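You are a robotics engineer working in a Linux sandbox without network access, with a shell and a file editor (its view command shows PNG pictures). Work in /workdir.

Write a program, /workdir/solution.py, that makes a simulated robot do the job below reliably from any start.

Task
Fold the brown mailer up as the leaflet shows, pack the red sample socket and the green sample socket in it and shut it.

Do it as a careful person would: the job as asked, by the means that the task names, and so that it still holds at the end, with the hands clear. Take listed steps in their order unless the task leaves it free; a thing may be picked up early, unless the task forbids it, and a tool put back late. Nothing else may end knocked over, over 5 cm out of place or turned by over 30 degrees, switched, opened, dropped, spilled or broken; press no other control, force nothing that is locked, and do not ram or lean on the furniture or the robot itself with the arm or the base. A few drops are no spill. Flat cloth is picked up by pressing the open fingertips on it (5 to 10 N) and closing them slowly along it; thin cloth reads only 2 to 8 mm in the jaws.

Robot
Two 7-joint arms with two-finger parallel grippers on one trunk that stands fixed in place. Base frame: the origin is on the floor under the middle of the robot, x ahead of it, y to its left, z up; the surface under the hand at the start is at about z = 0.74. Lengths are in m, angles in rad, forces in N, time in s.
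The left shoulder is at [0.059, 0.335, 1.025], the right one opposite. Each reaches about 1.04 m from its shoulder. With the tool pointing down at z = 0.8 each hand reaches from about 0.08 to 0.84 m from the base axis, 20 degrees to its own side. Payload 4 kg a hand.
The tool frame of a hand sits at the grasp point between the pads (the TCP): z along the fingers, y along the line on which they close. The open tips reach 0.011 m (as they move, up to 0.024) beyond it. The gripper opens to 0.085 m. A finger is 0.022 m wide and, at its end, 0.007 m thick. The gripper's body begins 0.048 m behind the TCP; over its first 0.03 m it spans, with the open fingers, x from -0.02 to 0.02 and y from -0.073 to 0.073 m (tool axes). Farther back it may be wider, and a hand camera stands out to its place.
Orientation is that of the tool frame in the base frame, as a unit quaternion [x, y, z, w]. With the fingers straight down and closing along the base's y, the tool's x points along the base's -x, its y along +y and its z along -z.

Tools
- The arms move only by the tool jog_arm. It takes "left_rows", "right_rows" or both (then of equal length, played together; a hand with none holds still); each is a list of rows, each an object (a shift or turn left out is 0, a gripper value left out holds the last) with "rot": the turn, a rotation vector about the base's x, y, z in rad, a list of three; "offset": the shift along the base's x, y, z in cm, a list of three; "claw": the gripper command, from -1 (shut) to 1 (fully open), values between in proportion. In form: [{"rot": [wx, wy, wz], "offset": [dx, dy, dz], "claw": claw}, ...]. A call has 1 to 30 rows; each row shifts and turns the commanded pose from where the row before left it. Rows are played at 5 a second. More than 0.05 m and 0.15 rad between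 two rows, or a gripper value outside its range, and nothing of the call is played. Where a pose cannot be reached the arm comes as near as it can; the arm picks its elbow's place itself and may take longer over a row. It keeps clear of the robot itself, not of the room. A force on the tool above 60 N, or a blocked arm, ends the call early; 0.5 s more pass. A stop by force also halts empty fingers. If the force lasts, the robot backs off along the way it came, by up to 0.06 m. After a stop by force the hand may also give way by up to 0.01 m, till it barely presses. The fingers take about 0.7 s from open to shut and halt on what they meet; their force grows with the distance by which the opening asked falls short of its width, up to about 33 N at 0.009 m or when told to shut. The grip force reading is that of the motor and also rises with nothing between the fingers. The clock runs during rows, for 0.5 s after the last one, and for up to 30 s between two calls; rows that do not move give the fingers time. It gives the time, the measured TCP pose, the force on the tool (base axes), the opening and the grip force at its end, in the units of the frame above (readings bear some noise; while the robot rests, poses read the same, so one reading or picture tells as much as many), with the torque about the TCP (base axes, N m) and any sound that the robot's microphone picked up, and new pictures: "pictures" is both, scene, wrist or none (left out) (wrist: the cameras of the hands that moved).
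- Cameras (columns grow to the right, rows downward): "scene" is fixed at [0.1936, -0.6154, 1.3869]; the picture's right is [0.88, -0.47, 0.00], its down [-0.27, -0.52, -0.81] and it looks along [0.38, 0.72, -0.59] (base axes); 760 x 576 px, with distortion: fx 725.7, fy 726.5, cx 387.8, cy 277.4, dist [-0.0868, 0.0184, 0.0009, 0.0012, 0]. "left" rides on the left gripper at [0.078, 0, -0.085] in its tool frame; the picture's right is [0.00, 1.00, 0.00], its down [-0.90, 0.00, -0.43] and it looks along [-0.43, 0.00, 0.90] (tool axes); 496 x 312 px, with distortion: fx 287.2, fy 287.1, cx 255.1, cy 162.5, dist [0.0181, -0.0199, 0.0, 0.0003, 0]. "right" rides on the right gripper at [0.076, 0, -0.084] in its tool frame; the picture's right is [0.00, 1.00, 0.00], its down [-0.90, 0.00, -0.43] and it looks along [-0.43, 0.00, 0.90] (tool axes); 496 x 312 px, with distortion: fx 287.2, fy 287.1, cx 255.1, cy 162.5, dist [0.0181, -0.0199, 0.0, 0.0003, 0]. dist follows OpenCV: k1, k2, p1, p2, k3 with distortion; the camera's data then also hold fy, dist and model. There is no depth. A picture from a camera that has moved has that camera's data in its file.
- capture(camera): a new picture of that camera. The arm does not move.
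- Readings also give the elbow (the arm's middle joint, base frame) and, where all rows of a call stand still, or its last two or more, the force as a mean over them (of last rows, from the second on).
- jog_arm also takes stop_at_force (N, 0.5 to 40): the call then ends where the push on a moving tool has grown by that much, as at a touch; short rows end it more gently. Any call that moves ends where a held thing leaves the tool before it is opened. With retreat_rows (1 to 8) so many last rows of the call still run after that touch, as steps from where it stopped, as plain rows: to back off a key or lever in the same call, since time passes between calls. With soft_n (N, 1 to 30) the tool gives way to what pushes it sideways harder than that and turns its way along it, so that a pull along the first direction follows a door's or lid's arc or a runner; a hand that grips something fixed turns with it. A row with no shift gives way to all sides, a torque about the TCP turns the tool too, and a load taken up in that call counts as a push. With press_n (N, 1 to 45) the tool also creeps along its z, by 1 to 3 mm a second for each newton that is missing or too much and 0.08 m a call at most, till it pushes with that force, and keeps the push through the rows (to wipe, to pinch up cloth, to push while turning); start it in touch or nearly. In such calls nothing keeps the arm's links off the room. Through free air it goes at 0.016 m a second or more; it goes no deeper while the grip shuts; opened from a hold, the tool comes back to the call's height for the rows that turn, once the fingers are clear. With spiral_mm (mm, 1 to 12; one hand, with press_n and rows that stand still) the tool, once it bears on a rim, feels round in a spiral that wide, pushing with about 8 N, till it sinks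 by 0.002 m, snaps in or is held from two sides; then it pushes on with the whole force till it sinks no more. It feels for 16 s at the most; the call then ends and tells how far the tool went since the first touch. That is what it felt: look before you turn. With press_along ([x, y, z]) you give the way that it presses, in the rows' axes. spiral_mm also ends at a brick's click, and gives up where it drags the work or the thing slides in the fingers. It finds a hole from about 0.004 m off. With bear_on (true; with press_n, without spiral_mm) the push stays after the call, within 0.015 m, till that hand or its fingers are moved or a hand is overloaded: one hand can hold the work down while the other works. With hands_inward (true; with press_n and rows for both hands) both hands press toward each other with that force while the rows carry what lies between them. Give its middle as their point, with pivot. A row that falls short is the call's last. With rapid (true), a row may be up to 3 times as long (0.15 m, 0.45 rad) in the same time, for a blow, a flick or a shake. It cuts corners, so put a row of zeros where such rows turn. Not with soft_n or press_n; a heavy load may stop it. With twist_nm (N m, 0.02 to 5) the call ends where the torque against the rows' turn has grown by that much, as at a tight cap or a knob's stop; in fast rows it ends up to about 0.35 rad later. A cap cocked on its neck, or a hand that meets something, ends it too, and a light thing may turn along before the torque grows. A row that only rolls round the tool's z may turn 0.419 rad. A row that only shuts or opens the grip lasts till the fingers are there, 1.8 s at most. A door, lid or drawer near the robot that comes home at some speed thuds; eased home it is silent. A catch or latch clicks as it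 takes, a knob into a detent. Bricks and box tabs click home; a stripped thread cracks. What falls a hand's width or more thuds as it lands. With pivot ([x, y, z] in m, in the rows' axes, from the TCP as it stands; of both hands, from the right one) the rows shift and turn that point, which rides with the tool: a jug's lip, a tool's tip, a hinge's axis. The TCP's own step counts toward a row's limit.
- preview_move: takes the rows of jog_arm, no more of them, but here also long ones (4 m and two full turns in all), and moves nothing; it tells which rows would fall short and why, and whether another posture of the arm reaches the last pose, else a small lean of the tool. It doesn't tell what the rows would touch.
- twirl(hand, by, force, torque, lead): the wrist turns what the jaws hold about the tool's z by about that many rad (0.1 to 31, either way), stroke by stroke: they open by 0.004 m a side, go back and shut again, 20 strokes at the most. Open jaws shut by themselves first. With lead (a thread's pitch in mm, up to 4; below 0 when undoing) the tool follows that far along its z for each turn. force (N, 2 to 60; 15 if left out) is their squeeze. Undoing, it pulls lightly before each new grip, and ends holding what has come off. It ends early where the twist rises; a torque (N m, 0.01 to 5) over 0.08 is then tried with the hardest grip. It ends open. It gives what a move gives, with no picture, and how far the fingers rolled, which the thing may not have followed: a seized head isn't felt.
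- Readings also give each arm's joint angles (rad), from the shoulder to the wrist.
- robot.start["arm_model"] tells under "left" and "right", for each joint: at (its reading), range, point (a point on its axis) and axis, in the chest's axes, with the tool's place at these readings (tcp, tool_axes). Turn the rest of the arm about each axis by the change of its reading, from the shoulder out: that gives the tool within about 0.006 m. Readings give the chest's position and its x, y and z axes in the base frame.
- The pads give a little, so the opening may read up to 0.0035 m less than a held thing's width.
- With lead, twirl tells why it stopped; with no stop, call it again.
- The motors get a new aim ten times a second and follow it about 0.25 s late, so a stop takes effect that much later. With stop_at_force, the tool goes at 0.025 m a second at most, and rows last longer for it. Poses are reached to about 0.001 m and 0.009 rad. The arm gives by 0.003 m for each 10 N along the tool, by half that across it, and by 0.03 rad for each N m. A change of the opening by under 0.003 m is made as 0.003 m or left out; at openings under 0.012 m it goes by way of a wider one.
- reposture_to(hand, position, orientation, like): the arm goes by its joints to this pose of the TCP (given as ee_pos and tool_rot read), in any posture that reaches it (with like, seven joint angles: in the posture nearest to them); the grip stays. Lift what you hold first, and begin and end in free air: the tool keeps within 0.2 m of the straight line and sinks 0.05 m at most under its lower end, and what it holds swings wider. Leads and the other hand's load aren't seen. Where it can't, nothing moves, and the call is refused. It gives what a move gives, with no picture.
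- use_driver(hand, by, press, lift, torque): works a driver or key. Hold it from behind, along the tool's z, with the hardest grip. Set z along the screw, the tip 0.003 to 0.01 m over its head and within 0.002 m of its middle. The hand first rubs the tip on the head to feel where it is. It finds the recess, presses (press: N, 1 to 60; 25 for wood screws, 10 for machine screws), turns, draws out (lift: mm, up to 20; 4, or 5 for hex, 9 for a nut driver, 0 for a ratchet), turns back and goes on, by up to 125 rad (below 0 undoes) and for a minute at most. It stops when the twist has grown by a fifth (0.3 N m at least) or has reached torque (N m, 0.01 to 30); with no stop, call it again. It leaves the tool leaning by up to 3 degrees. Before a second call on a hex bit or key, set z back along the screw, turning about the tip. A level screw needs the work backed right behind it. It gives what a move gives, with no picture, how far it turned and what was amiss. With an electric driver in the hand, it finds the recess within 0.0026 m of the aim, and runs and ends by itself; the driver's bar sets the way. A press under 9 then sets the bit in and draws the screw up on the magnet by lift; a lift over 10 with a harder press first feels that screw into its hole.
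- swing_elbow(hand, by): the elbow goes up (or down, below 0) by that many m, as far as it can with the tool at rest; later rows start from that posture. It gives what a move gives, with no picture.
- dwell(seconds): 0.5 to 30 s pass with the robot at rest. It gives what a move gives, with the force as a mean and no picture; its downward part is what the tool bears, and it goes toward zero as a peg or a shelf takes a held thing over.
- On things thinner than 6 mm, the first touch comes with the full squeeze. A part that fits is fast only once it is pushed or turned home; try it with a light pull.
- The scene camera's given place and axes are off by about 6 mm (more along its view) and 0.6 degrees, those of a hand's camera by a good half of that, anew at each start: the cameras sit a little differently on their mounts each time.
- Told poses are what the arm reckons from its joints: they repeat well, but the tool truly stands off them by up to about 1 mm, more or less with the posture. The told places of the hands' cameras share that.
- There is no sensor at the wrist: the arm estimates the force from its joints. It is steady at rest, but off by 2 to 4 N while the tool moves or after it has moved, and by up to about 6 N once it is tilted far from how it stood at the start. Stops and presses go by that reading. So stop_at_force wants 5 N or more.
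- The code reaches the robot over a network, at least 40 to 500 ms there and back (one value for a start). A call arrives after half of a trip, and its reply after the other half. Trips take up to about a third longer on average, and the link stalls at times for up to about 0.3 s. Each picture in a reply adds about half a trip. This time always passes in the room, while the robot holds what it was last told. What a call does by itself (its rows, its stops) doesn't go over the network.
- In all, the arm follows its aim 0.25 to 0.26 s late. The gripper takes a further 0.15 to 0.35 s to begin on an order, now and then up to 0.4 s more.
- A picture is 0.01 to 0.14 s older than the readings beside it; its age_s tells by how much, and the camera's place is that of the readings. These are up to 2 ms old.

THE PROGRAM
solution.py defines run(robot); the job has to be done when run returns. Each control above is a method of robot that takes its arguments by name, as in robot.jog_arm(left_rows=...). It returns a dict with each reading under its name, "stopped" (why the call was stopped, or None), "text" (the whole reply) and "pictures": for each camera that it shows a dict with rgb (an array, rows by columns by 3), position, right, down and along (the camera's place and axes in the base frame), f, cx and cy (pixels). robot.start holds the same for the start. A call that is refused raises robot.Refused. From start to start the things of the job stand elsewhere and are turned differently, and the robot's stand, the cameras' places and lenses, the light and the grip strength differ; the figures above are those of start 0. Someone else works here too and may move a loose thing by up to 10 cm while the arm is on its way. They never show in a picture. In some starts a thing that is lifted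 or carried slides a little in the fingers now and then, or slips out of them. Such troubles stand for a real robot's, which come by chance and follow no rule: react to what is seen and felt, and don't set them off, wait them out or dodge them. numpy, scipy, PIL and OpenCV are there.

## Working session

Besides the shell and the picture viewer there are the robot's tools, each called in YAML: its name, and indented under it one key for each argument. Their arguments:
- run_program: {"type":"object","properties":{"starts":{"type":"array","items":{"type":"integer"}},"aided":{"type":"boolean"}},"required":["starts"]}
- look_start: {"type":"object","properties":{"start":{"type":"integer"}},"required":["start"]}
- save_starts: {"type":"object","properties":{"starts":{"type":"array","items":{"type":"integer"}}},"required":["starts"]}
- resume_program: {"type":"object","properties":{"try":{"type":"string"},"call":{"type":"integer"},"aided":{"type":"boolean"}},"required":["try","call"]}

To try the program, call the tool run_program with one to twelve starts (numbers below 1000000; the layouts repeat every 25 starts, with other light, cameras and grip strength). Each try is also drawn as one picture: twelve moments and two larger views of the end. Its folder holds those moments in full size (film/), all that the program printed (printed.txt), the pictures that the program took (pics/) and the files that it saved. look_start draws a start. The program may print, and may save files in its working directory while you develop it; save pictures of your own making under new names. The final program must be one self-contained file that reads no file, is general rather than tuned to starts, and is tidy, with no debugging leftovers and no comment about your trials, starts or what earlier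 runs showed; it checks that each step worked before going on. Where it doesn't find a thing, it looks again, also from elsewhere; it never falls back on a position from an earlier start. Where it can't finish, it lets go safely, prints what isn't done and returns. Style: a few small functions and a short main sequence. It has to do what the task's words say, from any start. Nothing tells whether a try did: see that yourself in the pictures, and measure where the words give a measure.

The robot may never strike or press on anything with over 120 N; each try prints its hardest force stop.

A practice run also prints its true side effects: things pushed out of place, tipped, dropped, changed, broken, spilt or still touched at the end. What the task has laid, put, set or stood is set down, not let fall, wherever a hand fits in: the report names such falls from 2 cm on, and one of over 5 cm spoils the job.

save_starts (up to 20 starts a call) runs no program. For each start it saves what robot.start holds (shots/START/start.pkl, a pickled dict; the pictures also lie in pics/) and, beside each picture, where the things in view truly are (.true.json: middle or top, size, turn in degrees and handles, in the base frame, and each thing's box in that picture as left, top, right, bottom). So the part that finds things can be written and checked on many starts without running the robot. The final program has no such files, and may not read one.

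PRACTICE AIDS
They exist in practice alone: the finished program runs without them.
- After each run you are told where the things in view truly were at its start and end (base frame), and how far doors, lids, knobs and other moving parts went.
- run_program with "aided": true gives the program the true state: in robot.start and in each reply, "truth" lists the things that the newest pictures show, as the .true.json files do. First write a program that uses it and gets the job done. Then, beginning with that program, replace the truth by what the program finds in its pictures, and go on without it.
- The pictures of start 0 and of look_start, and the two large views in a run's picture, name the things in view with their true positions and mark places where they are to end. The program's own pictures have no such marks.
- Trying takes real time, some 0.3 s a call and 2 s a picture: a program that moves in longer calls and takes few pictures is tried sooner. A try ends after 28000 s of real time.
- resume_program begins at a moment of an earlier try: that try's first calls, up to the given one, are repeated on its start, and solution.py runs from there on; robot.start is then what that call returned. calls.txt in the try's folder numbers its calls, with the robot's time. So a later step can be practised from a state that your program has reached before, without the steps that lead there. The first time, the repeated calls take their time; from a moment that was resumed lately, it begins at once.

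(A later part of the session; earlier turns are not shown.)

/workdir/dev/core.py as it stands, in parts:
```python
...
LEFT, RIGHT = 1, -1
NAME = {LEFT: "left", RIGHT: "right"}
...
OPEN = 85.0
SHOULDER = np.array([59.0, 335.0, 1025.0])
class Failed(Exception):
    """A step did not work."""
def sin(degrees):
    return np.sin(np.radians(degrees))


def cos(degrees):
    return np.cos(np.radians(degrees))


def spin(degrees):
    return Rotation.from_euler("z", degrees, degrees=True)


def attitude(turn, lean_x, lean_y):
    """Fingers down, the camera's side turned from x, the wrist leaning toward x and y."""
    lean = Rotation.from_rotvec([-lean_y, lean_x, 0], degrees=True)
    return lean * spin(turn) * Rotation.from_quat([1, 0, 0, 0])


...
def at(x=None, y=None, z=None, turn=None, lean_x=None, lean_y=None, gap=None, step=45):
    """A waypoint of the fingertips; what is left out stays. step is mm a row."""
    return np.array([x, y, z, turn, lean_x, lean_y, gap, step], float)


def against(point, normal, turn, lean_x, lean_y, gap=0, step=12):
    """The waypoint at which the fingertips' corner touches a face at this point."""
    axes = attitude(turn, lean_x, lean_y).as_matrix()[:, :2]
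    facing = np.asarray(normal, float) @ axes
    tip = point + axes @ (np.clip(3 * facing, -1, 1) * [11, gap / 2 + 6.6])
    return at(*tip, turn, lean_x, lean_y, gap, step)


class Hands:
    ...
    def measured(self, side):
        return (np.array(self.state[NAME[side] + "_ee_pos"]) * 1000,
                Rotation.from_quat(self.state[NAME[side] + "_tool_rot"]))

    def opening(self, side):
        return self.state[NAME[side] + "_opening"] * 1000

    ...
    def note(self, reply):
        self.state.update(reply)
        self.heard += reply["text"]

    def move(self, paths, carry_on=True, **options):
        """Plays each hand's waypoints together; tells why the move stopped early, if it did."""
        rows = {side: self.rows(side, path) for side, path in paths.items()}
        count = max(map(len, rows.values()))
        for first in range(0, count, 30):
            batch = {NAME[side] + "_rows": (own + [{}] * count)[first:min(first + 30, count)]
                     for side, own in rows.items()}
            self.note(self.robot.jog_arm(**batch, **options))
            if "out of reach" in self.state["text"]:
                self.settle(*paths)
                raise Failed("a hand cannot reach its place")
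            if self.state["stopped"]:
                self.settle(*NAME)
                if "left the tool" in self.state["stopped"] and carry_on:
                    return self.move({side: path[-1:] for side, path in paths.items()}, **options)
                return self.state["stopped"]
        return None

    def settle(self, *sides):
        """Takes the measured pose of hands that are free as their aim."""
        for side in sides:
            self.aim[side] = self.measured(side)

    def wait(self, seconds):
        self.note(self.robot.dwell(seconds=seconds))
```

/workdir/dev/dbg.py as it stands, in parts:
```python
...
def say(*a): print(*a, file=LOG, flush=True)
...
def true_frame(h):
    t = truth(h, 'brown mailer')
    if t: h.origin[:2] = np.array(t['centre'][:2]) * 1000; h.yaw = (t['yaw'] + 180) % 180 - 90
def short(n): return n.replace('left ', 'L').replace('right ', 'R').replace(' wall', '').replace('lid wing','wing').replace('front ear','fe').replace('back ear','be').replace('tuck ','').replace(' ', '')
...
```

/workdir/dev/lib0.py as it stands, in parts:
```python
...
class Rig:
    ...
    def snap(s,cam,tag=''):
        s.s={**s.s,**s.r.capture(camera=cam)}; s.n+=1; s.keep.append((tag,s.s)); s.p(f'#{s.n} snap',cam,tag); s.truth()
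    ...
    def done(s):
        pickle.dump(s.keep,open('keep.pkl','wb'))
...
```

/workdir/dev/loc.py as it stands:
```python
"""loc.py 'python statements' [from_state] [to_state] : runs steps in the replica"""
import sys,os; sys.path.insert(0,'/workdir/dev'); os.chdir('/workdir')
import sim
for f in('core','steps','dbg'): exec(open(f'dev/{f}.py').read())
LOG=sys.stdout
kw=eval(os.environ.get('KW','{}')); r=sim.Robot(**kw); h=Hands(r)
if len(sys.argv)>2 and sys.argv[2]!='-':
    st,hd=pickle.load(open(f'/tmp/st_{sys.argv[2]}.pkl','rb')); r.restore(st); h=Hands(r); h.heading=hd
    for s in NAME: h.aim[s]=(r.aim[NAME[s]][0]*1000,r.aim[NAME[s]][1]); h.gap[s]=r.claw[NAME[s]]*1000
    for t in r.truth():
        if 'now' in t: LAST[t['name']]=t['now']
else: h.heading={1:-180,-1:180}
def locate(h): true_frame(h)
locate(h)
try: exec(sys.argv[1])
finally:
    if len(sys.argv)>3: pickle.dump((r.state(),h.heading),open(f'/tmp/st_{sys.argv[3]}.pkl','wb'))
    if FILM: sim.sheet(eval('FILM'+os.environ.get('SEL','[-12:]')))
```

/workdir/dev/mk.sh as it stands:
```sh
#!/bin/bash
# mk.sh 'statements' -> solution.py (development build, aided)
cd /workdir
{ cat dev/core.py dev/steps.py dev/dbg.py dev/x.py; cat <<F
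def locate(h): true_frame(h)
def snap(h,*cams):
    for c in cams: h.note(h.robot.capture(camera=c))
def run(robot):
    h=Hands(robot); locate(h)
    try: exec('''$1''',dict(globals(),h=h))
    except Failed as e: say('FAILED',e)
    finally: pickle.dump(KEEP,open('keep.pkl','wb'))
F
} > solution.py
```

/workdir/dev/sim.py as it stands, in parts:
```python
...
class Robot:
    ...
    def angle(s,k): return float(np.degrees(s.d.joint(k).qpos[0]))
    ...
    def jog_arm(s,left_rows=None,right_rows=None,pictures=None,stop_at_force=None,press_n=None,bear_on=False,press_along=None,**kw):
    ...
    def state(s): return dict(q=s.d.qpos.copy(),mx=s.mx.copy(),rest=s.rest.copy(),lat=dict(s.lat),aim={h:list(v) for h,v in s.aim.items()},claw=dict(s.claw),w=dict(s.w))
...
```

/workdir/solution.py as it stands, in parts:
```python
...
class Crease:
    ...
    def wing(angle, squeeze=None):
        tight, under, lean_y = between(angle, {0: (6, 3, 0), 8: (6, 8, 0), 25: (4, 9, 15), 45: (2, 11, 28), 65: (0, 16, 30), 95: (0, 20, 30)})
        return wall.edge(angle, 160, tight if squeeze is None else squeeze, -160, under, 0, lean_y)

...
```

View /workdir/v/a.png

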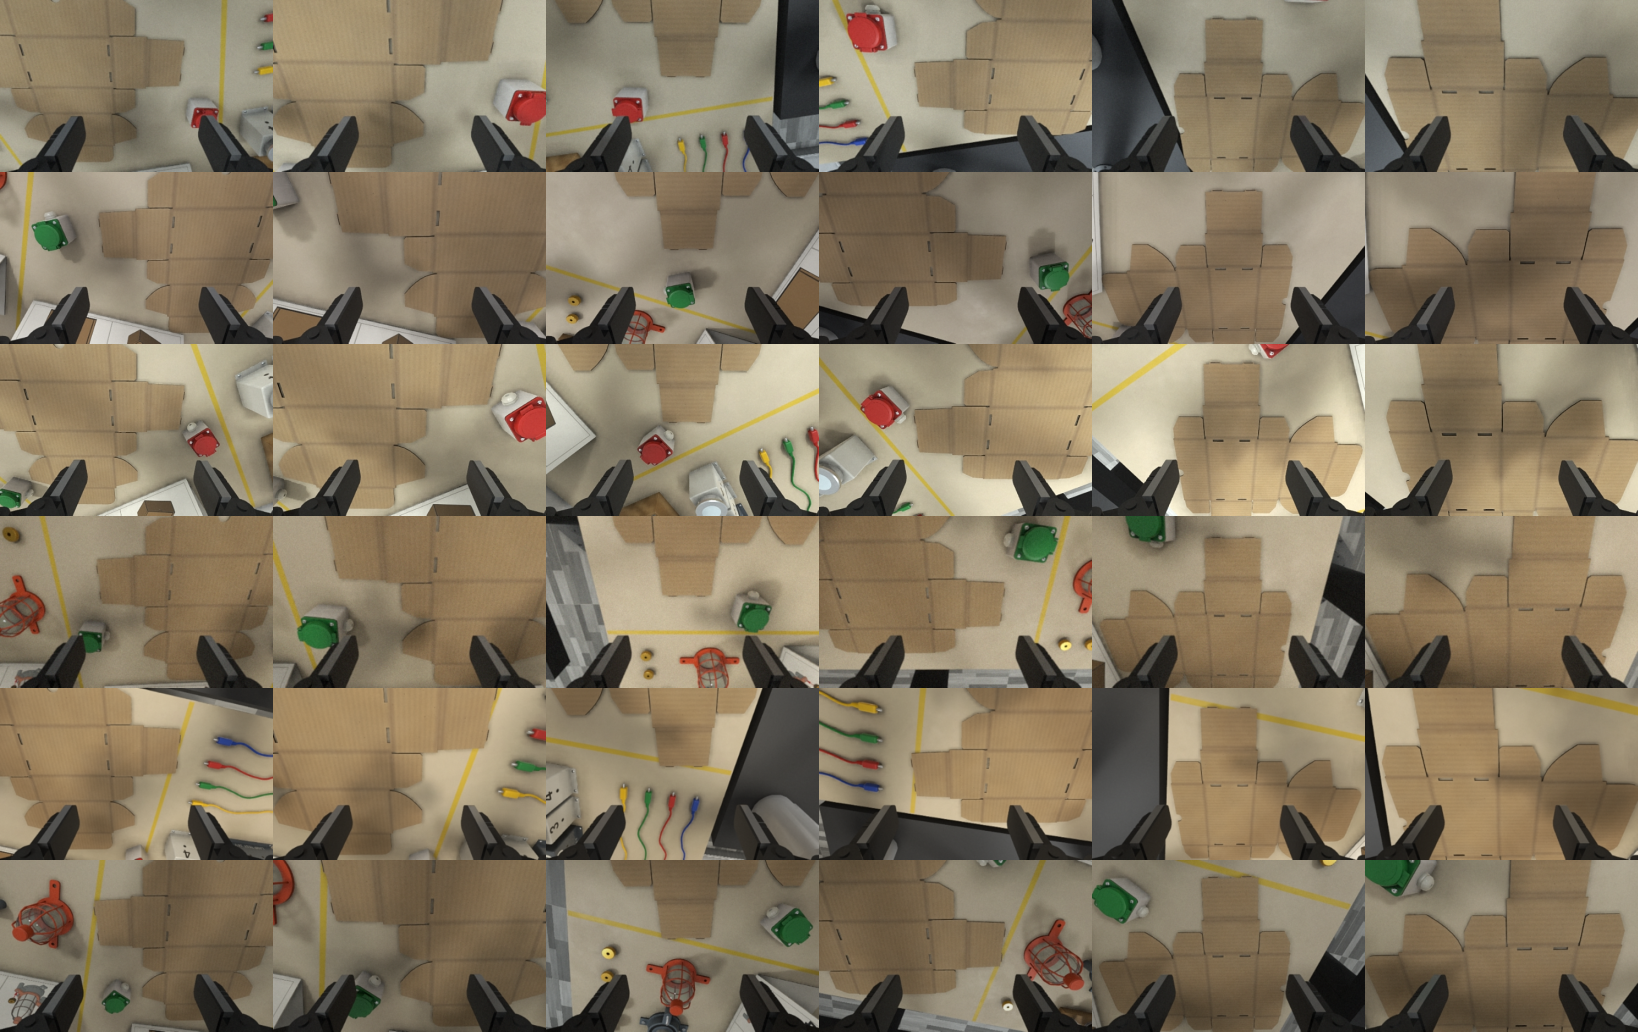

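```bash
cd /workdir && cp dev/steps.py dev/steps_v2.py && cp dev/core.py dev/core_v2.py && python - <<'E'
s=open('dev/core.py').read()
a=s.index('    def move(self, paths'); b=s.index('    def settle(')
s=s[:a]+'''    def move(self, paths, **options):
        """Plays each hand's waypoints together; tells whether a touch that was asked for ended the move."""
        rows = {side: self.rows(side, path) for side, path in paths.items()}
        count = max(map(len, rows.values()))
        for first in range(0, count, 30):
            batch = {NAME[side] + "_rows": (own + [{}] * count)[first:min(first + 30, count)]
                     for side, own in rows.items()}
            self.note(self.robot.jog_arm(**batch, **options))
            stopped = self.state["stopped"]
            if stopped or "out of reach" in self.state["text"]:
                self.settle(*NAME)
                if stopped and "left the tool" in stopped:
                    return self.move({side: self.remainder(side, path) for side, path in paths.items()}, **options)
                if stopped and options:
                    return True
                raise Failed(stopped or "a hand cannot reach its place")
        return False

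    def remainder(self, side, path):
        """The waypoints that still lie ahead of a hand that was stopped on its way."""
        places = [self.tip(side)[:3]]
        for waypoint in path:
            places.append(np.where(np.isnan(waypoint[:3]), places[-1], waypoint[:3]))
        return path[np.argmin(np.linalg.norm(places[1:] - places[0], axis=1)):]

    def back_off(self):
        """Loosens both grips and draws the hands back along their fingers."""
        self.settle(*NAME)
        self.move({side: [at(gap=min(self.opening(side) + 16, OPEN)), at()] for side in NAME})
        for side in NAME:
            tip = self.tip(side)
            back = attitude(*tip[3:6]).apply([0, 0, -1])
            self.move({side: [at(*tip[:3] + 110 * back, step=20)]})

'''+s[b:]
open('dev/core.py','w').write(s)
E
cat > dev/steps.py <<'E'


# ---------------------------------------------------------------- folding

X, Y, Z = np.eye(3)
HALF_X, HALF_Y = 54.0, 93.3


class Crease:
    """A panel that points along `flat` from a point on its crease and folds toward `toward`."""

    def __init__(self, point, flat, toward):
        self.point, self.flat, self.toward = np.array(point, float), flat, toward

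    def along(self, angle):
        return self.flat * cos(angle) + self.toward * sin(angle)

    def face(self, angle, reach, turn, lean_x, lean_y, step=14):
        """The fingertips against the panel's outside."""
        normal = self.along(angle - 90)
        return against(self.point + reach * self.along(angle) + 1.5 * normal, normal, turn, lean_x, lean_y, 0, step)

    def edge(self, angle, reach, squeeze, turn, under=2.0, lean_y=0, step=14):
        """The fingers' side against the panel's cut edge, their tips by `under` below it."""
        corner = self.point + reach * self.along(angle) - squeeze * self.along(angle / 2) - under * Z
        return against(corner, self.flat, turn, 0, lean_y, step=step)


def between(angle, table):
    """Reads the rows {angle: values} of a table at any angle."""
    return [np.interp(angle, list(table), column) for column in zip(*table.values())]


def press_on(x, y, turn, lean_x, lean_y, gap=0, depth=14):
    """Waypoints that set the fingertips on the flat card and press on it."""
    x, y, z = against(np.array([x, y, 3.0]), Z, turn, lean_x, lean_y, gap)[:3]
    return [at(turn=turn, lean_x=lean_x, lean_y=lean_y, gap=gap), at(x, y, z + 120), at(z=z + 8), at(z=z - depth, step=8)]


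LIFT_OFF = [at(z=18, step=10), at(z=120)]


def above(waypoint):
    return [at(None, None, None, *waypoint[3:7]), at(*waypoint[:2], 150), at(z=waypoint[2] + 10)]


def pry_up(hands, side, crease, reach, angle, turn, squeeze):
    """Drags a flat panel up by its cut edge and lets it spring back to a slant."""
    hands.move({side: [at(z=-6, step=6), at(*crease.edge(0, reach, squeeze, turn)[:2], -6, step=5)]})
    hands.move({side: [crease.edge(a, reach, squeeze, turn, step=step)
                       for a, step in ((3, 2), (8, 4), (angle / 2, 7), (angle, 9))]})
    hands.move({side: [crease.edge(angle * 0.6, reach, -3, turn), crease.edge(angle * 0.25, reach, -10, turn),
                       crease.edge(0, reach, -10, turn, under=0)]})


def fold_front_wall(hands, side, harder):
    wall = Crease((-HALF_X, 25, 1.5), -X, Z)
    drag = {12: (2, 13, 0), 16: (7, 15, 0), 30: (6, 20, 5), 50: (3, 20, 10), 85: (1, 14, 10)}

    def edge(angle):
        squeeze, under, lean_y = between(angle, drag)
        return wall.edge(angle, 69, squeeze, -180, under, lean_y, step=8)

    hands.move({-side: press_on(20, 25, 0, 22, 22, depth=16)})
    hands.move({side: above(wall.edge(0, 78, 0, -180))})
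    pry_up(hands, side, wall, 69, 42, -180, 9 + harder)
    hands.move({side: [edge(a) for a in (12, 16, 23, 30, 40, 50, 65, 85)]})
    hands.move({side: [wall.face(a, 57, -180, 0, 10) for a in (100, 115, 128, 141)]})
    hands.wait(5)
    hands.move({side: [wall.face(a, 57, -180, 0, 10) for a in (115, 90)] + [at(-90, z=65), at(z=120)]})
    hands.move({-side: LIFT_OFF})


def raise_back_wall(hands, side, harder):
    """Drags the back wall and the lid up by the root of a wing."""
    wall = Crease((HALF_X, 106, 1.5), X, Z)
    drag = {0: (6, 3, 0), 8: (6, 8, 0), 25: (4, 9, 15), 45: (2, 11, 28), 65: (0, 16, 30), 95: (0, 20, 30)}

    def edge(angle, slack=0):
        squeeze, under, lean_y = between(angle, drag)
        return wall.edge(angle, 160, squeeze - slack, -160, under, lean_y)

    hands.move({side: above(wall.edge(0, 171, 0, -160)), -side: press_on(-10, -10, -180, -10, 0, OPEN, 15)})
    pry_up(hands, side, wall, 160, 30, -160, 8 + harder)
    hands.move({side: [edge(a) for a in (0, 3, 8, 16, 25, 35, 45, 55, 70, 83, 95)]})
    hands.wait(2)
    hands.move({side: [edge(70), edge(55), edge(40, 10), at(y=180, z=230)]})
    hands.move({-side: LIFT_OFF})


def crease_back_wall(hands, side):
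    """Folds the slanting back wall far over the floor, so that it springs back to upright."""
    wall = Crease((HALF_X, 10, 1.5), X, Z)
    hands.move({side: [at(250, 130, 230, -160, 0, 10, 0), at(y=10)], -side: press_on(0, 195, -180, 0, 10)})
    hands.move({side: [wall.edge(a, 236, 0, -160, 20, 10) for a in (42, 55, 70, 90)]
                + [wall.face(a, 218, -160, 0, 10, step=25) for a in np.linspace(105, 149, 4)]})
    hands.wait(5)
    hands.move({side: [wall.face(a, 218, -160, 0, 10, step=25) for a in (130, 110, 92, 72)] + [at(130, 200, 240)]})
    hands.move({-side: LIFT_OFF})


def hold_floor(hands, side):
    """Presses on the floor between the raised walls, which the hand's sides keep from falling inward."""
    hands.move({side: press_on(-3, 46, 90, 0, 11)})


def fold_ears(hands, side):
    back, front = Crease((58, 90, 0), Y, -X), Crease((-55, 90, 0), Y, X)
    rear = {0: (45, -8, 42), 55: (44, -10, 42), 100: (16, -10, 38), 145: (14, -16, 35)}
    fore = {0: (38, 5, 10), 55: (38, 5, 30), 100: (14, 6, 38), 145: (11, 10, 38)}

    def push(ear, angle, table):
        height, lean_x, lean_y = between(angle, table)
        return ear.face(angle, 41, -180, lean_x, lean_y) + np.r_[0, 0, height, np.zeros(5)]

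    hands.move({side: [at(-5, 210, 200, -180, 0, 20, 0), at(84, 185, 150, -180, 3, 42)]})
    hold_floor(hands, -side)
    hands.move({side: [at(z=85), at(84, 134, 46), at(48, 134, 45, lean_x=-8, step=10)]})
    hands.move({side: [push(back, a, rear) for a in np.linspace(45, 146, 8)]})
    hands.wait(5)
    hands.move({side: [push(back, a, rear) for a in (120, 95, 70)] + [at(y=165, z=40)]})
    hands.move({side: [at(-85, 165, 40, lean_x=5, lean_y=10), at(-85, 124, 38)]})
    hands.move({side: [push(front, a, fore) for a in np.linspace(0, 146, 10)]})
    hands.wait(5)
    hands.move({side: [push(front, a, fore) for a in (120, 95, 70)] + [at(y=150, z=40), at(-5, 210, 150)]})
    hands.move({-side: LIFT_OFF})


def finger(which, y, z, lean_y, gap, step=12, x=-10):
    """The waypoint that puts the gripping edge of the outer (1) or inner (-1) fingertip at y, z across a side wall."""
    return at(x, y - which * gap / 2 * cos(lean_y), z + which * gap / 2 * sin(lean_y), -180, 0, lean_y, gap, step)


def raise_side_wall(hands, side, harder):
    """Drags the side flap up by its cut edge, first its end alone, and lets it spring back to a slant."""
    def edge(hinge, angle, squeeze, under, lean_y=6, step=14):
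        reach = 236.5 - hinge - squeeze
        y, z = hinge + reach * cos(angle) - under * sin(lean_y), 1.5 + reach * sin(angle) - under * cos(lean_y)
        return finger(1, y, z, lean_y, OPEN, step, -3)

    hands.move({side: above(edge(168, 0, -9, 0))})
    hold_floor(hands, -side)
    hands.move({side: [edge(168, 0, -9, 6.5, step=6), edge(168, 0, 5 + harder, 6.5, step=5)]})
    hands.move({side: [edge(168, a, 6 + harder, 2, step=step) for a, step in ((6, 2), (20, 4), (42, 6))]})
    hands.move({side: [edge(168, 25, -4, 2), edge(168, 10, -10, 2), edge(168, 0, -10, 0)]})
    hands.move({side: [edge(HALF_Y, 0, 4, 1, 6, 5)]})
    hands.move({side: [edge(HALF_Y, 10, 5, 14, 10, 5), edge(HALF_Y, 22, 4, 20, 22, 8), edge(HALF_Y, 35, 3, 22, 35)]
                + [edge(HALF_Y, a, 2, 22, 40) for a in (50, 65, 80)]})
    hands.wait(2)
    hands.move({side: [edge(HALF_Y, 65, 0, 22, 40), edge(HALF_Y, 50, 0, 22, 40), edge(HALF_Y, 35, -15, 10, 35), at(y=200, z=165)]})
    hands.move({-side: LIFT_OFF})


def roll_side_wall(hands, side):
    """One finger rolls the inner wall over while the other keeps the outer wall upright."""
    hands.move({side: [finger(-1, 220, 165, 30, 10, 40), finger(-1, 215, 85, 30, 10, 30),
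                       finger(-1, 150, 105, 40, 40, 20), finger(-1, 95, 112, 40, 64, 20)]})
    hands.move({side: [finger(-1, 68, 106, 40, 64, 8), finger(-1, 49, 89, 40, 64, 8), finger(1, 97, 44, 30, 58, 8)]})
    hands.wait(2)


def square_walls(hands, side):
    """Pulls the front and back walls upright by the tops of their ears."""
    hands.move({side: LIFT_OFF + [at(0, 92, 100, 90, 0, 0, OPEN), at(z=76), at(z=63, step=5)]})
    hands.move({side: [at(z=62, gap=76), at(z=61, gap=68), at(z=60, gap=60), at()]})


def latch_side_wall(hands, side):
    """Pinches the inner wall down over the ears, then presses on the wall's top to drive its tabs into their slots."""
    hands.move({side: [finger(1, *row, 8) for row in ((97, 44, 30, 58), (97, 40, 28, 44), (97, 35, 19, 37), (97, 24, 7, 34), (97, 17, 0, 33))]})
    hands.move({side: [finger(1, *row, 8) for row in ((96, 18, 0, 26), (96, 20, 0, 19), (95, 21, 0, 13), (93, 20, 0, 3))] + [at(), at()]})
    hands.move({side: [at(gap=max(26, hands.opening(side) + 10)), at(), at(z=90), at(-3, 89, gap=0)]})
    hands.move({side: [at(z=78), at(z=61, step=4)]})
    hands.wait(1.5)
    hands.move({side: [at(z=80, step=10), at(z=120)]})


def lock_first_side(hands, side):
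    hold_floor(hands, -side)
    roll_side_wall(hands, side)
    hands.move({side: [finger(1, 100, 48, 40, 64, 8)]})
    square_walls(hands, -side)
    latch_side_wall(hands, side)
    hands.move({-side: [at(z=70, gap=OPEN, step=5), at(z=120)]})


def lock_second_side(hands, side):
    hands.move({-side: [at(turn=-180, gap=30), at(-5, 90, 110), at(z=22), at(gap=0), at(), at()]})
    roll_side_wall(hands, side)
    latch_side_wall(hands, side)
    hands.move({-side: [at(gap=30), at(), at(z=120)]})


# ---------------------------------------------------------------- shutting

LID = Crease((HALF_X, 0, 70.5), Z, -X)


def hold_front(hands, side):
    hands.move({side: [at(-64, 170, 150, 90, 0, 0, 0), at(z=95), at(y=10), at(-58, z=80, gap=28), at(-54, z=36, step=20)]})
    hands.move({side: [at(gap=0), at(), at(), at(z=33)]})
    if not 1 < hands.opening(side) < 6:
        raise Failed("the front wall is not in the fingers")


def let_front_go(hands, side):
    hands.move({side: [at(z=36), at(gap=22), at(), at(-58, z=80), at(-64, z=95, gap=0), at(y=170)]})


def slide_box(hands, side, x, y):
    """Turns the box square to the robot and brings it to where both hands can reach it from the side."""
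    hold_front(hands, side)
    hands.move({side: [at(z=36)]})
    hands.origin[:2], hands.yaw = (x, y), 0.0
    hands.move({side: [at(-54, 10, 36, 90, 0, 0, step=10)]})
    let_front_go(hands, side)


def fold_flap(hands, side):
    """Takes the tuck flap by its side and rolls it over, not too far: its spring is what keeps the lid shut."""
    flap = Crease((55.5, 0, 175.5), Z, -X)

    def grip(angle, y, gap, step=12):
        x, _, z = flap.point + 29 * flap.along(angle)
        return at(x, y, z, -90 - angle, 0, 90, gap, step)

    hold_front(hands, -side)
    hands.move({side: [grip(0, 160, 34, 40), grip(0, 52, 34, 25)]})
    hands.move({side: [at(gap=0), at(), at()]})
    hands.move({side: [grip(a, 52, 0) for a in np.linspace(0, 96, 13)]})
    hands.move({side: [grip(a, 52, 0) for a in np.linspace(96, 48, 7)] + [at(gap=30), at(), at(y=170)]})
    let_front_go(hands, -side)


def fold_wing(hands, side):
    """Sweeps a wing round and pinches it against the lid, so that it springs back to a right angle."""
    def tip(x, y, gap, step=14):
        return at(x + gap / 2, y, 128, -90, 0, 68, gap, step)

    hold_front(hands, -side)
    hands.move({side: [at(50, 190, 180, -90, 0, 68, 70), tip(75, 170, 70, 40), tip(75, 122, 70, 30)]})
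    hands.move({side: [tip(60, 120, 70), tip(40, 110, 70), tip(24, 92, 70), tip(20, 74, 70), tip(20, 60, 60), tip(26, 48, 40)]})
    hands.move({side: [tip(40, 46, 18), tip(46, 46, 10)]})
    hands.wait(1)
    hands.move({side: [tip(30, 46, 40), tip(15, 60, 60), tip(10, 100, 70), at(y=170)]})
    let_front_go(hands, -side)


def lid_fork(angle, bend, reach, lean, gap=None):
    """One fingertip on the flap and one on the lid, with the lid and the flap bent so far."""
    flap = Crease(LID.point + 105 * LID.along(angle), Z, -X)
    front = flap.point + reach * flap.along(angle + bend) + 1.5 * flap.along(angle + bend - 90)
    across, normal = X * cos(lean) - Z * sin(lean), LID.along(angle - 90)
    gap = gap or (1.5 + (LID.point - front) @ normal) / (across @ normal)
    x, _, z = front + across * gap / 2
    return at(x, 10, z, -90, lean, 0, gap, 12)


def shut_lid(hands, side):
    """Bends the flap in with one finger while the other brings the lid down."""
    hands.move({side: [at(55, 170, 240, -90, 0, 0, 70)],
                -side: [at(-5, 190, 200, 90, 0, 28, 70), at(y=110, z=100), at(y=95, z=82), at(z=58, step=7)]})
    hands.move({side: [at(y=10)] + [lid_fork(*row) for row in ((0, 46, 50, 0, 70), (0, 68, 50, 0, 70), (0, 90, 50, 0, 64), (3, 116, 49, 0))]})
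    hands.move({side: [lid_fork(*row) for row in ((20, 116, 48, 0), (35, 117, 47, -5), (48, 117, 46, -10), (54, 117, 44, -15), (61, 116, 40, -15))]})
    hands.move({side: [lid_fork(68, 113, 32, -15)]})
    hands.move({side: [at(-40, z=86, lean_x=-3, gap=OPEN, step=6)]})
    hands.move({side: [at(-46, z=74, step=5), at(-48, z=62, step=4)]})
    hands.wait(5)
    hands.move({side: [at(z=80, step=6), at(z=140)]})
    hands.move({-side: [at(z=85, step=10), at(y=170, z=150)]})
E
cat > dev/x.py <<'E'
ANG = {}
def read_truth(h):
    for t in h.state.get('truth', []):
        if t['name'].startswith('brown mailer ') and 'now' in t: ANG[t['name'][13:]] = t['now']
        if 'sample socket' in t['name']: ANG[t['name']] = t
DATA = []
def look(h, tag, both=True):
    h.move({s: [at(y=max(h.tip(s)[1], 170), z=max(h.tip(s)[2], 130)), at(-10, 170, 230, None, 0, 0, OPEN)] for s in NAME})
    got = []; first = {s: 90 if h.tip(s)[3] > -45 else -180 for s in NAME}
    for k in range(2 if both else 1):
        h.move({s: [at(turn=first[s] if k == 0 else -90 - first[s])] for s in NAME})
        for s in NAME:
            snap(h, NAME[s]); read_truth(h); true_frame(h)
            if 'sim' not in globals(): got.append((s, h.tip(s)[3], h.state['pictures'][NAME[s]], h.measured(s)))
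    DATA.append(dict(tag=tag, views=got, angles=dict(ANG), origin=h.origin.copy(), yaw=h.yaw))
    say('LOOK', tag, h.origin, h.yaw, ' '.join(f'{short(k)}={v:.0f}' for k, v in sorted(ANG.items()) if not isinstance(v, dict) and abs(v) > 3))
def ensure(h, tag, step, done, tries=3):
    for attempt in range(tries):
        h.heard = ''
        try: step(attempt)
        except Failed as e:
            say('STOPPED', tag, e); h.back_off()
        look(h, tag)
        if done(): return
        say('RETRY', tag)
    raise Failed(tag)
def true_socket(h, colour):
    t = ANG[colour + ' sample socket']
    p = spin(-h.yaw).apply(np.array(t['centre']) * 1000 - h.origin)
    return p[0], p[1], t['yaw'] + 90 - h.yaw
def pack(h, colour):
    x, y, direction = true_socket(h, colour)
    side = 1 if y > 0 else -1
    for k in range(2):
        turn = (side * direction + 185) % 180 - 185
        h.move({side: [at(x, abs(y), 230 if k == 0 else 130, turn, 8 * cos(turn), 8 * sin(turn), 80), at(z=130)]})
        snap(h, NAME[side]); read_truth(h)
        if 'sim' not in globals(): DATA.append(dict(tag='socket ' + colour, views=[(side, turn, h.state['pictures'][NAME[side]], h.measured(side))], angles=dict(ANG), origin=h.origin.copy(), yaw=h.yaw))
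        x, y, direction = true_socket(h, colour)
    h.move({side: [at(z=70), at(z=31, step=15)]})
    h.move({side: [at(gap=38), at(), at()]})
    h.move({side: [at(z=45, step=10), at(z=125, step=30)]})
    h.move({side: [at(-5, 200, 125, -180, -8, 0, step=30), at(2, 36, step=30), at(z=46, step=20)]})
    h.move({side: [at(z=30, step=5)]}, stop_at_force=8)
    h.move({side: [at(gap=60), at(), at(z=125, step=20)]})
def span(h, side, x, y):
    return np.linalg.norm((h.origin + spin(h.yaw).apply([x, side * y, 0]) - SHOULDER * [1, side, 1])[:2])
def walls(h):
    look(h, 'flat')
    side = max(NAME, key=lambda s: span(h, s, -134, 25))
    ensure(h, 'front', lambda k: fold_front_wall(h, side, 2 * k), lambda: ANG['front wall'] > 68)
    crowded = lambda s: min(np.hypot(p[0] - 230, s * p[1] - 106) for p in (true_socket(h, c) for c in ('red', 'green'))) < 75
    side = min(NAME, key=lambda s: (crowded(s), span(h, s, 225, 106)))
    ensure(h, 'back1', lambda k: raise_back_wall(h, side, 2 * k), lambda: ANG['back wall'] > 35)
    ensure(h, 'back2', lambda k: crease_back_wall(h, side), lambda: ANG['back wall'] > 68)
def ears(h):
    for s in NAME: ensure(h, 'ears' + NAME[s], lambda k: fold_ears(h, s), lambda: min(ANG[NAME[s] + ' front ear'], ANG[NAME[s] + ' back ear']) > 70)
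def sides(h):
    for s in (RIGHT, LEFT): ensure(h, 'raise' + NAME[s], lambda k: raise_side_wall(h, s, 2 * k), lambda: ANG[NAME[s] + ' outer wall'] > 30)
    ensure(h, 'lockL', lambda k: lock_first_side(h, LEFT), lambda: 'click' in h.heard)
    ensure(h, 'lockR', lambda k: lock_second_side(h, RIGHT), lambda: 'click' in h.heard)
def packing(h):
    for c in ('red', 'green'): ensure(h, c, lambda k: pack(h, c), lambda: abs(true_socket(h, c)[1]) < 60 and abs(true_socket(h, c)[0]) < 30)
def shutting(h):
    ensure(h, 'slide', lambda k: slide_box(h, RIGHT, max(h.origin[0], 420), np.clip(h.origin[1], -100, 100)), lambda: abs(h.yaw) < 6)
    side = LEFT if h.origin[1] < 0 else RIGHT
    ensure(h, 'flap', lambda k: fold_flap(h, side), lambda: ANG['tuck flap'] > 30)
    for s in NAME: ensure(h, 'wing' + NAME[s], lambda k: fold_wing(h, s), lambda: ANG[NAME[s] + ' lid wing'] > 87)
    ensure(h, 'lid', lambda k: shut_lid(h, RIGHT), lambda: ANG['lid'] > 83, 1)
E
sed -i "s|finally: pickle.dump(KEEP,open('keep.pkl','wb'))|finally: pickle.dump(DATA,open('data.pkl','wb'))|" dev/mk.sh
sed -i "s|for f in('core','steps','dbg'): exec|for f in('core','steps','dbg','x'): exec|; s|^def locate(h): true_frame(h)|def locate(h): true_frame(h)\ndef snap(h,*c): pass|" dev/loc.py
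sed -i "s|    if reply.get('pictures'): KEEP.append.*||" dev/dbg.py
python dev/loc.py "walls(h); ears(h)" - e3 | cut -c1-190
```

```text
#1  t=2 l(-10,170,230) F(0,0,0) r(-10,170,230) F(0,-0,0) M(-0,0,1|-0,0)  
#2  t=2 l(-10,170,230) F(0,0,0) r(-10,170,230) F(0,-0,0) M(-0,0,1|-0,0)  
#4  t=10 l(-10,170,230) F(0,0,0) r(-10,170,230) F(0,-0,0) M(-0,0,1|-0,0)  
LOOK flat [390.  28. 740.] -3.491660940824204e-05 
#5 front_wa t=16 l(10,20,9) F(5,7,41) o-2.2 M(-0,-0,1|0,0)  
#7 front_wa t=25 r(-143,25,10) F(0,-0,0) M(-0,-0,1|0,0)  
#8 p t=27 r(-135,25,0) F(-16,0,18) M(-0,-0,1|0,0)  
#9 p t=30 r(-118,26,45) F(-16,1,8) M(0,-0,1|0,0) front=41  
#10 p t=32 r(-144,25,2) F(0,-0,0) M(0,-0,1|0,0) front=17  
#11 front_wa t=36 r(-72,25,55) F(-3,-0,-1) M(1,-1,1|0,0) front=85  R.aplate>front:5N
#12 front_wa t=37 r(-25,24,40) F(-6,3,5) M(1,-1,1|0,0) front=137 Lfe=-2 Rfe=-2  R.aplate>front:3N L~R:23 L.link~front:6 L.coupler~front:7 acoupler/acoupler
#13 wait t=42 M(1,-0,1|0,0)  L.link~front:6 L.coupler~front:7 L~R:22 acoupler/acoupler
#14 front_wa t=44 r(-90,25,120) F(0,-0,0) M(1,-0,1|0,0) front=80 Lfe=-0 Rfe=-0  L~R:24 acoupler/acoupler
#15 front_wa t=46 l(10,20,120) F(0,0,0) M(2,1,1|0,0)  
#16  t=48 l(-10,170,230) F(0,0,0) r(-10,170,230) F(0,-0,0) M(2,1,1|0,0)  
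#17  t=51 l(-10,170,230) F(0,0,0) r(-10,170,230) F(0,-0,0) M(2,1,1|0,0)  
#19  t=59 l(-11,169,230) F(0,0,0) r(-12,171,230) F(0,-0,0) M(-0,0,1|-0,0)  
LOOK front [391.6  29.1 740. ] 0.2263412740471722 front=80
#21 _back_wa t=69 l(238,104,10) F(0,0,0) r(-4,-10,5) F(-3,0,46) M(0,0,1|-0,0)  
#22 p t=71 l(228,104,0) F(16,1,18) M(0,0,1|-0,0)  
#23 p t=75 l(204,105,79) F(11,2,3) M(-0,-0,1|0,0) back=22 Lwing=4 lid=12  
#24 p t=77 l(237,104,2) F(0,0,0) M(-0,-0,1|0,0) back=4 Lwing=-0 lid=-1  
#25 _back_wa t=82 l(54,104,142) F(2,-1,1) M(-0,0,1|0,0) back=93 Lwing=4 lid=5  L.aplate>Llidwing:5N
#26 wait t=84 M(-0,0,1|0,0)  L.aplate>Llidwing:2N R.box~lid:8
#27 _back_wa t=88 l(196,180,230) F(0,0,0) M(-0,0,1|0,0) back=49 Lwing=-0 lid=-0  L.aplate>Llidwing:1N
#28 _back_wa t=90 r(-4,-10,120) F(0,-0,0) M(-0,0,1|0,0)  
#29  t=92 l(-10,170,230) F(0,0,0) r(-10,170,230) F(0,-0,0) M(-0,0,1|0,0)  
#30  t=93 l(-10,170,230) F(0,0,0) r(-10,170,230) F(0,-0,0) M(-0,0,1|0,0)  
#32  t=101 l(-9,170,230) F(0,0,0) r(-10,170,230) F(0,-0,0) M(-0,0,1|0,0)  
LOOK back1 [391.4  29.2 740. ] 0.4435703101667343 back=49 front=80
#34 e_back_w t=111 l(250,10,230) F(0,0,0) r(-0,192,4) F(-2,4,51) M(-0,0,2|-0,0)  
#36 e_back_w t=118 l(-120,8,116) F(-0,2,3) M(-8,1,1|2,0) back=137 Lbe=-2 lid=15 Rbe=-2 flap=4  L.aplate>tuckflap:1N L.knuckle~tuckflap:4 L.coupler~tuckflap:6 L.link~tuckflap:8 R.coupler~Rlid
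#37 wait t=124 M(-18,2,1|5,0)  
#38 e_back_w t=128 l(130,200,240) F(0,0,0) M(-22,1,2|5,0) back=79 Lbe=-0 lid=1 Rbe=-0 flap=-0  L.aplate>tuckflap:0N R.driver~Rlidwing:4 R.coupler~Rlidwing:2
#39 e_back_w t=130 r(0,192,120) F(0,-0,0) M(-22,1,1|5,0)  
#40  t=131 l(-10,170,230) F(0,0,0) r(-10,170,230) F(0,-0,0) M(-22,1,1|5,0)  
#41  t=133 l(-10,170,230) F(0,0,0) r(-10,170,230) F(0,-0,0) M(-22,1,1|5,0)  
#43  t=140 l(28,168,230) F(0,0,0) r(-4,171,230) F(0,-0,0) M(-0,-0,1|-0,0)  
LOOK back2 [369.7  29.6 740. ] 5.8584554452884845 back=79 front=80
#45 ears t=149 l(84,185,150) F(0,0,0) M(-0,-0,1|-0,0)  
#46 floor t=153 r(-3,40,5) F(-0,3,43) M(0,0,1|-0,0)  
#47 ears t=155 l(49,134,47) F(2,2,4) M(-0,0,1|0,0) back=86 Lbe=29  L.bplate>Lbackear:9N R.bcoupler>lid:3N L.coupler~Llidwing:1 L.knuckle~Llidwing:7 L.driver~Llidwing:5 R.driver~lid:1 R.drive
#48 ears t=157 l(23,63,8) F(-2,4,3) M(0,0,1|-0,0) back=78 Lbe=147  R.bcoupler>lid:4N L.bplate>Lbackear:22N L.coupler~Llidwing:4 R.driver~lid:1 R.driver~Rlidwing:8 R.coupler~Rlidwing:8 L.box~
#49 wait t=162 M(0,-0,1|-0,0)  
#50 ears t=165 l(31,165,40) F(0,0,0) M(0,0,1|-0,0) Lbe=86  L.bplate>Lbackear:1N
#51 ears t=166 l(-85,124,38) F(0,0,0) M(0,0,1|-0,0)  
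#52 ears t=170 l(-17,65,8) F(6,10,11) M(0,0,1|-0,0) front=82 Lfe=140  L.bplate>Lfrontear:4N R.acoupler>front:5N L.bcoupler>Lbackear:7N L.knuckle~Lfrontear:7 L.knuckle~Lbackear:4 L.link~Lback
#53 wait t=175 M(-0,-0,1|0,0) Lfe=141  L.link~Lbackear:2 L.knuckle~Lbackear:8 R.coupler~front:7 L.palm~Lbackear:8
#54 ears t=177 l(-5,210,150) F(0,0,0) M(-0,-0,1|0,0) front=80 Lfe=82  L.bplate>Lfrontear:1N L.blink>Lbackear:2N L.palm~Lbackear:8 L.link~Lbackear:0 L.knuckle~Lbackear:5 R.coupler~front:8 L.c
#55 ears t=179 r(-3,40,120) F(0,-0,0) M(-0,-0,1|0,0)  
#56  t=181 l(-10,170,230) F(0,0,0) r(-10,170,230) F(0,-0,0) M(-0,-0,1|0,0)  
#57  t=182 l(-10,170,230) F(0,0,0) r(-10,170,230) F(0,-0,0) M(-0,-0,1|0,0)  
#59  t=190 l(-10,170,230) F(0,0,0) r(-10,170,230) F(0,-0,0) M(0,0,1|0,0)  
LOOK earsleft [369.6  29.4 740. ] 5.903416106293108 back=79 front=80 Lbe=86 Lfe=82
#60 ears t=192 r(84,185,150) F(0,-0,0) M(0,0,1|0,0)  
#61 floor t=196 l(-3,40,5) F(-0,3,43) M(0,-0,1|-0,0)  
#62 ears t=198 r(49,135,45) F(2,1,-0) M(-0,-0,1|-0,0) back=85 Rbe=31  R.aplate>Rbackear:3N L.acoupler>lid:2N R.driver~Rlidwing:5 R.coupler~Rlidwing:1 R.knuckle~Rlidwing:7 L.driver~lid:1 L.dr
#63 ears t=200 r(22,63,9) F(-3,5,3) M(0,0,1|-0,0) back=76 Rbe=143  L.acoupler>lid:2N R.aplate>Rbackear:3N L.driver~Llidwing:8 L.coupler~Llidwing:8 R.coupler~Rlidwing:5 L.driver~lid:1
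#64 wait t=205 M(0,0,1|0,0) back=74  
#65 ears t=208 r(31,165,40) F(0,-0,0) M(0,0,1|0,0) back=79 Rbe=84  R.aplate>Rbackear:1N
#66 ears t=209 r(-85,124,38) F(0,-0,0) M(0,0,1|0,0)  
#67 ears t=212 r(-18,64,8) F(5,9,11) M(0,0,1|0,0) front=82 Rfe=141  R.aplate>Rfrontear:4N L.bcoupler>front:7N R.acoupler>Rbackear:7N R.knuckle~Rfrontear:7 R.link~Rbackear:0 R.knuckle~Rbackea
#68 wait t=217 M(0,1,1|0,0) Rfe=143  L.coupler~front:8 R.palm~Rbackear:8 R.link~Rbackear:3
#69 ears t=220 r(-5,210,150) F(0,-0,0) M(0,1,1|0,0) Rfe=83  R.alink>Rbackear:2N R.aplate>Rfrontear:1N R.palm~Rbackear:8 R.link~Rbackear:0 R.knuckle~Rbackear:5 L.coupler~front:7 R.coupler~Rba
#70 ears t=222 l(-3,40,120) F(0,0,0) M(0,1,1|0,0)  
#71  t=224 l(-10,170,230) F(0,0,0) r(-10,170,230) F(0,-0,0) M(0,1,1|0,0)  
#72  t=225 l(-10,170,230) F(0,0,0) r(-10,170,230) F(0,-0,0) M(0,1,1|0,0)  
#74  t=233 l(-10,169,230) F(0,0,0) r(-10,171,230) F(0,-0,0) M(0,0,1|0,0)  
LOOK earsright [369.7  29.9 740. ] 5.938711014281466 back=79 front=80 Lbe=86 Lfe=82 Rbe=84 Rfe=83
```

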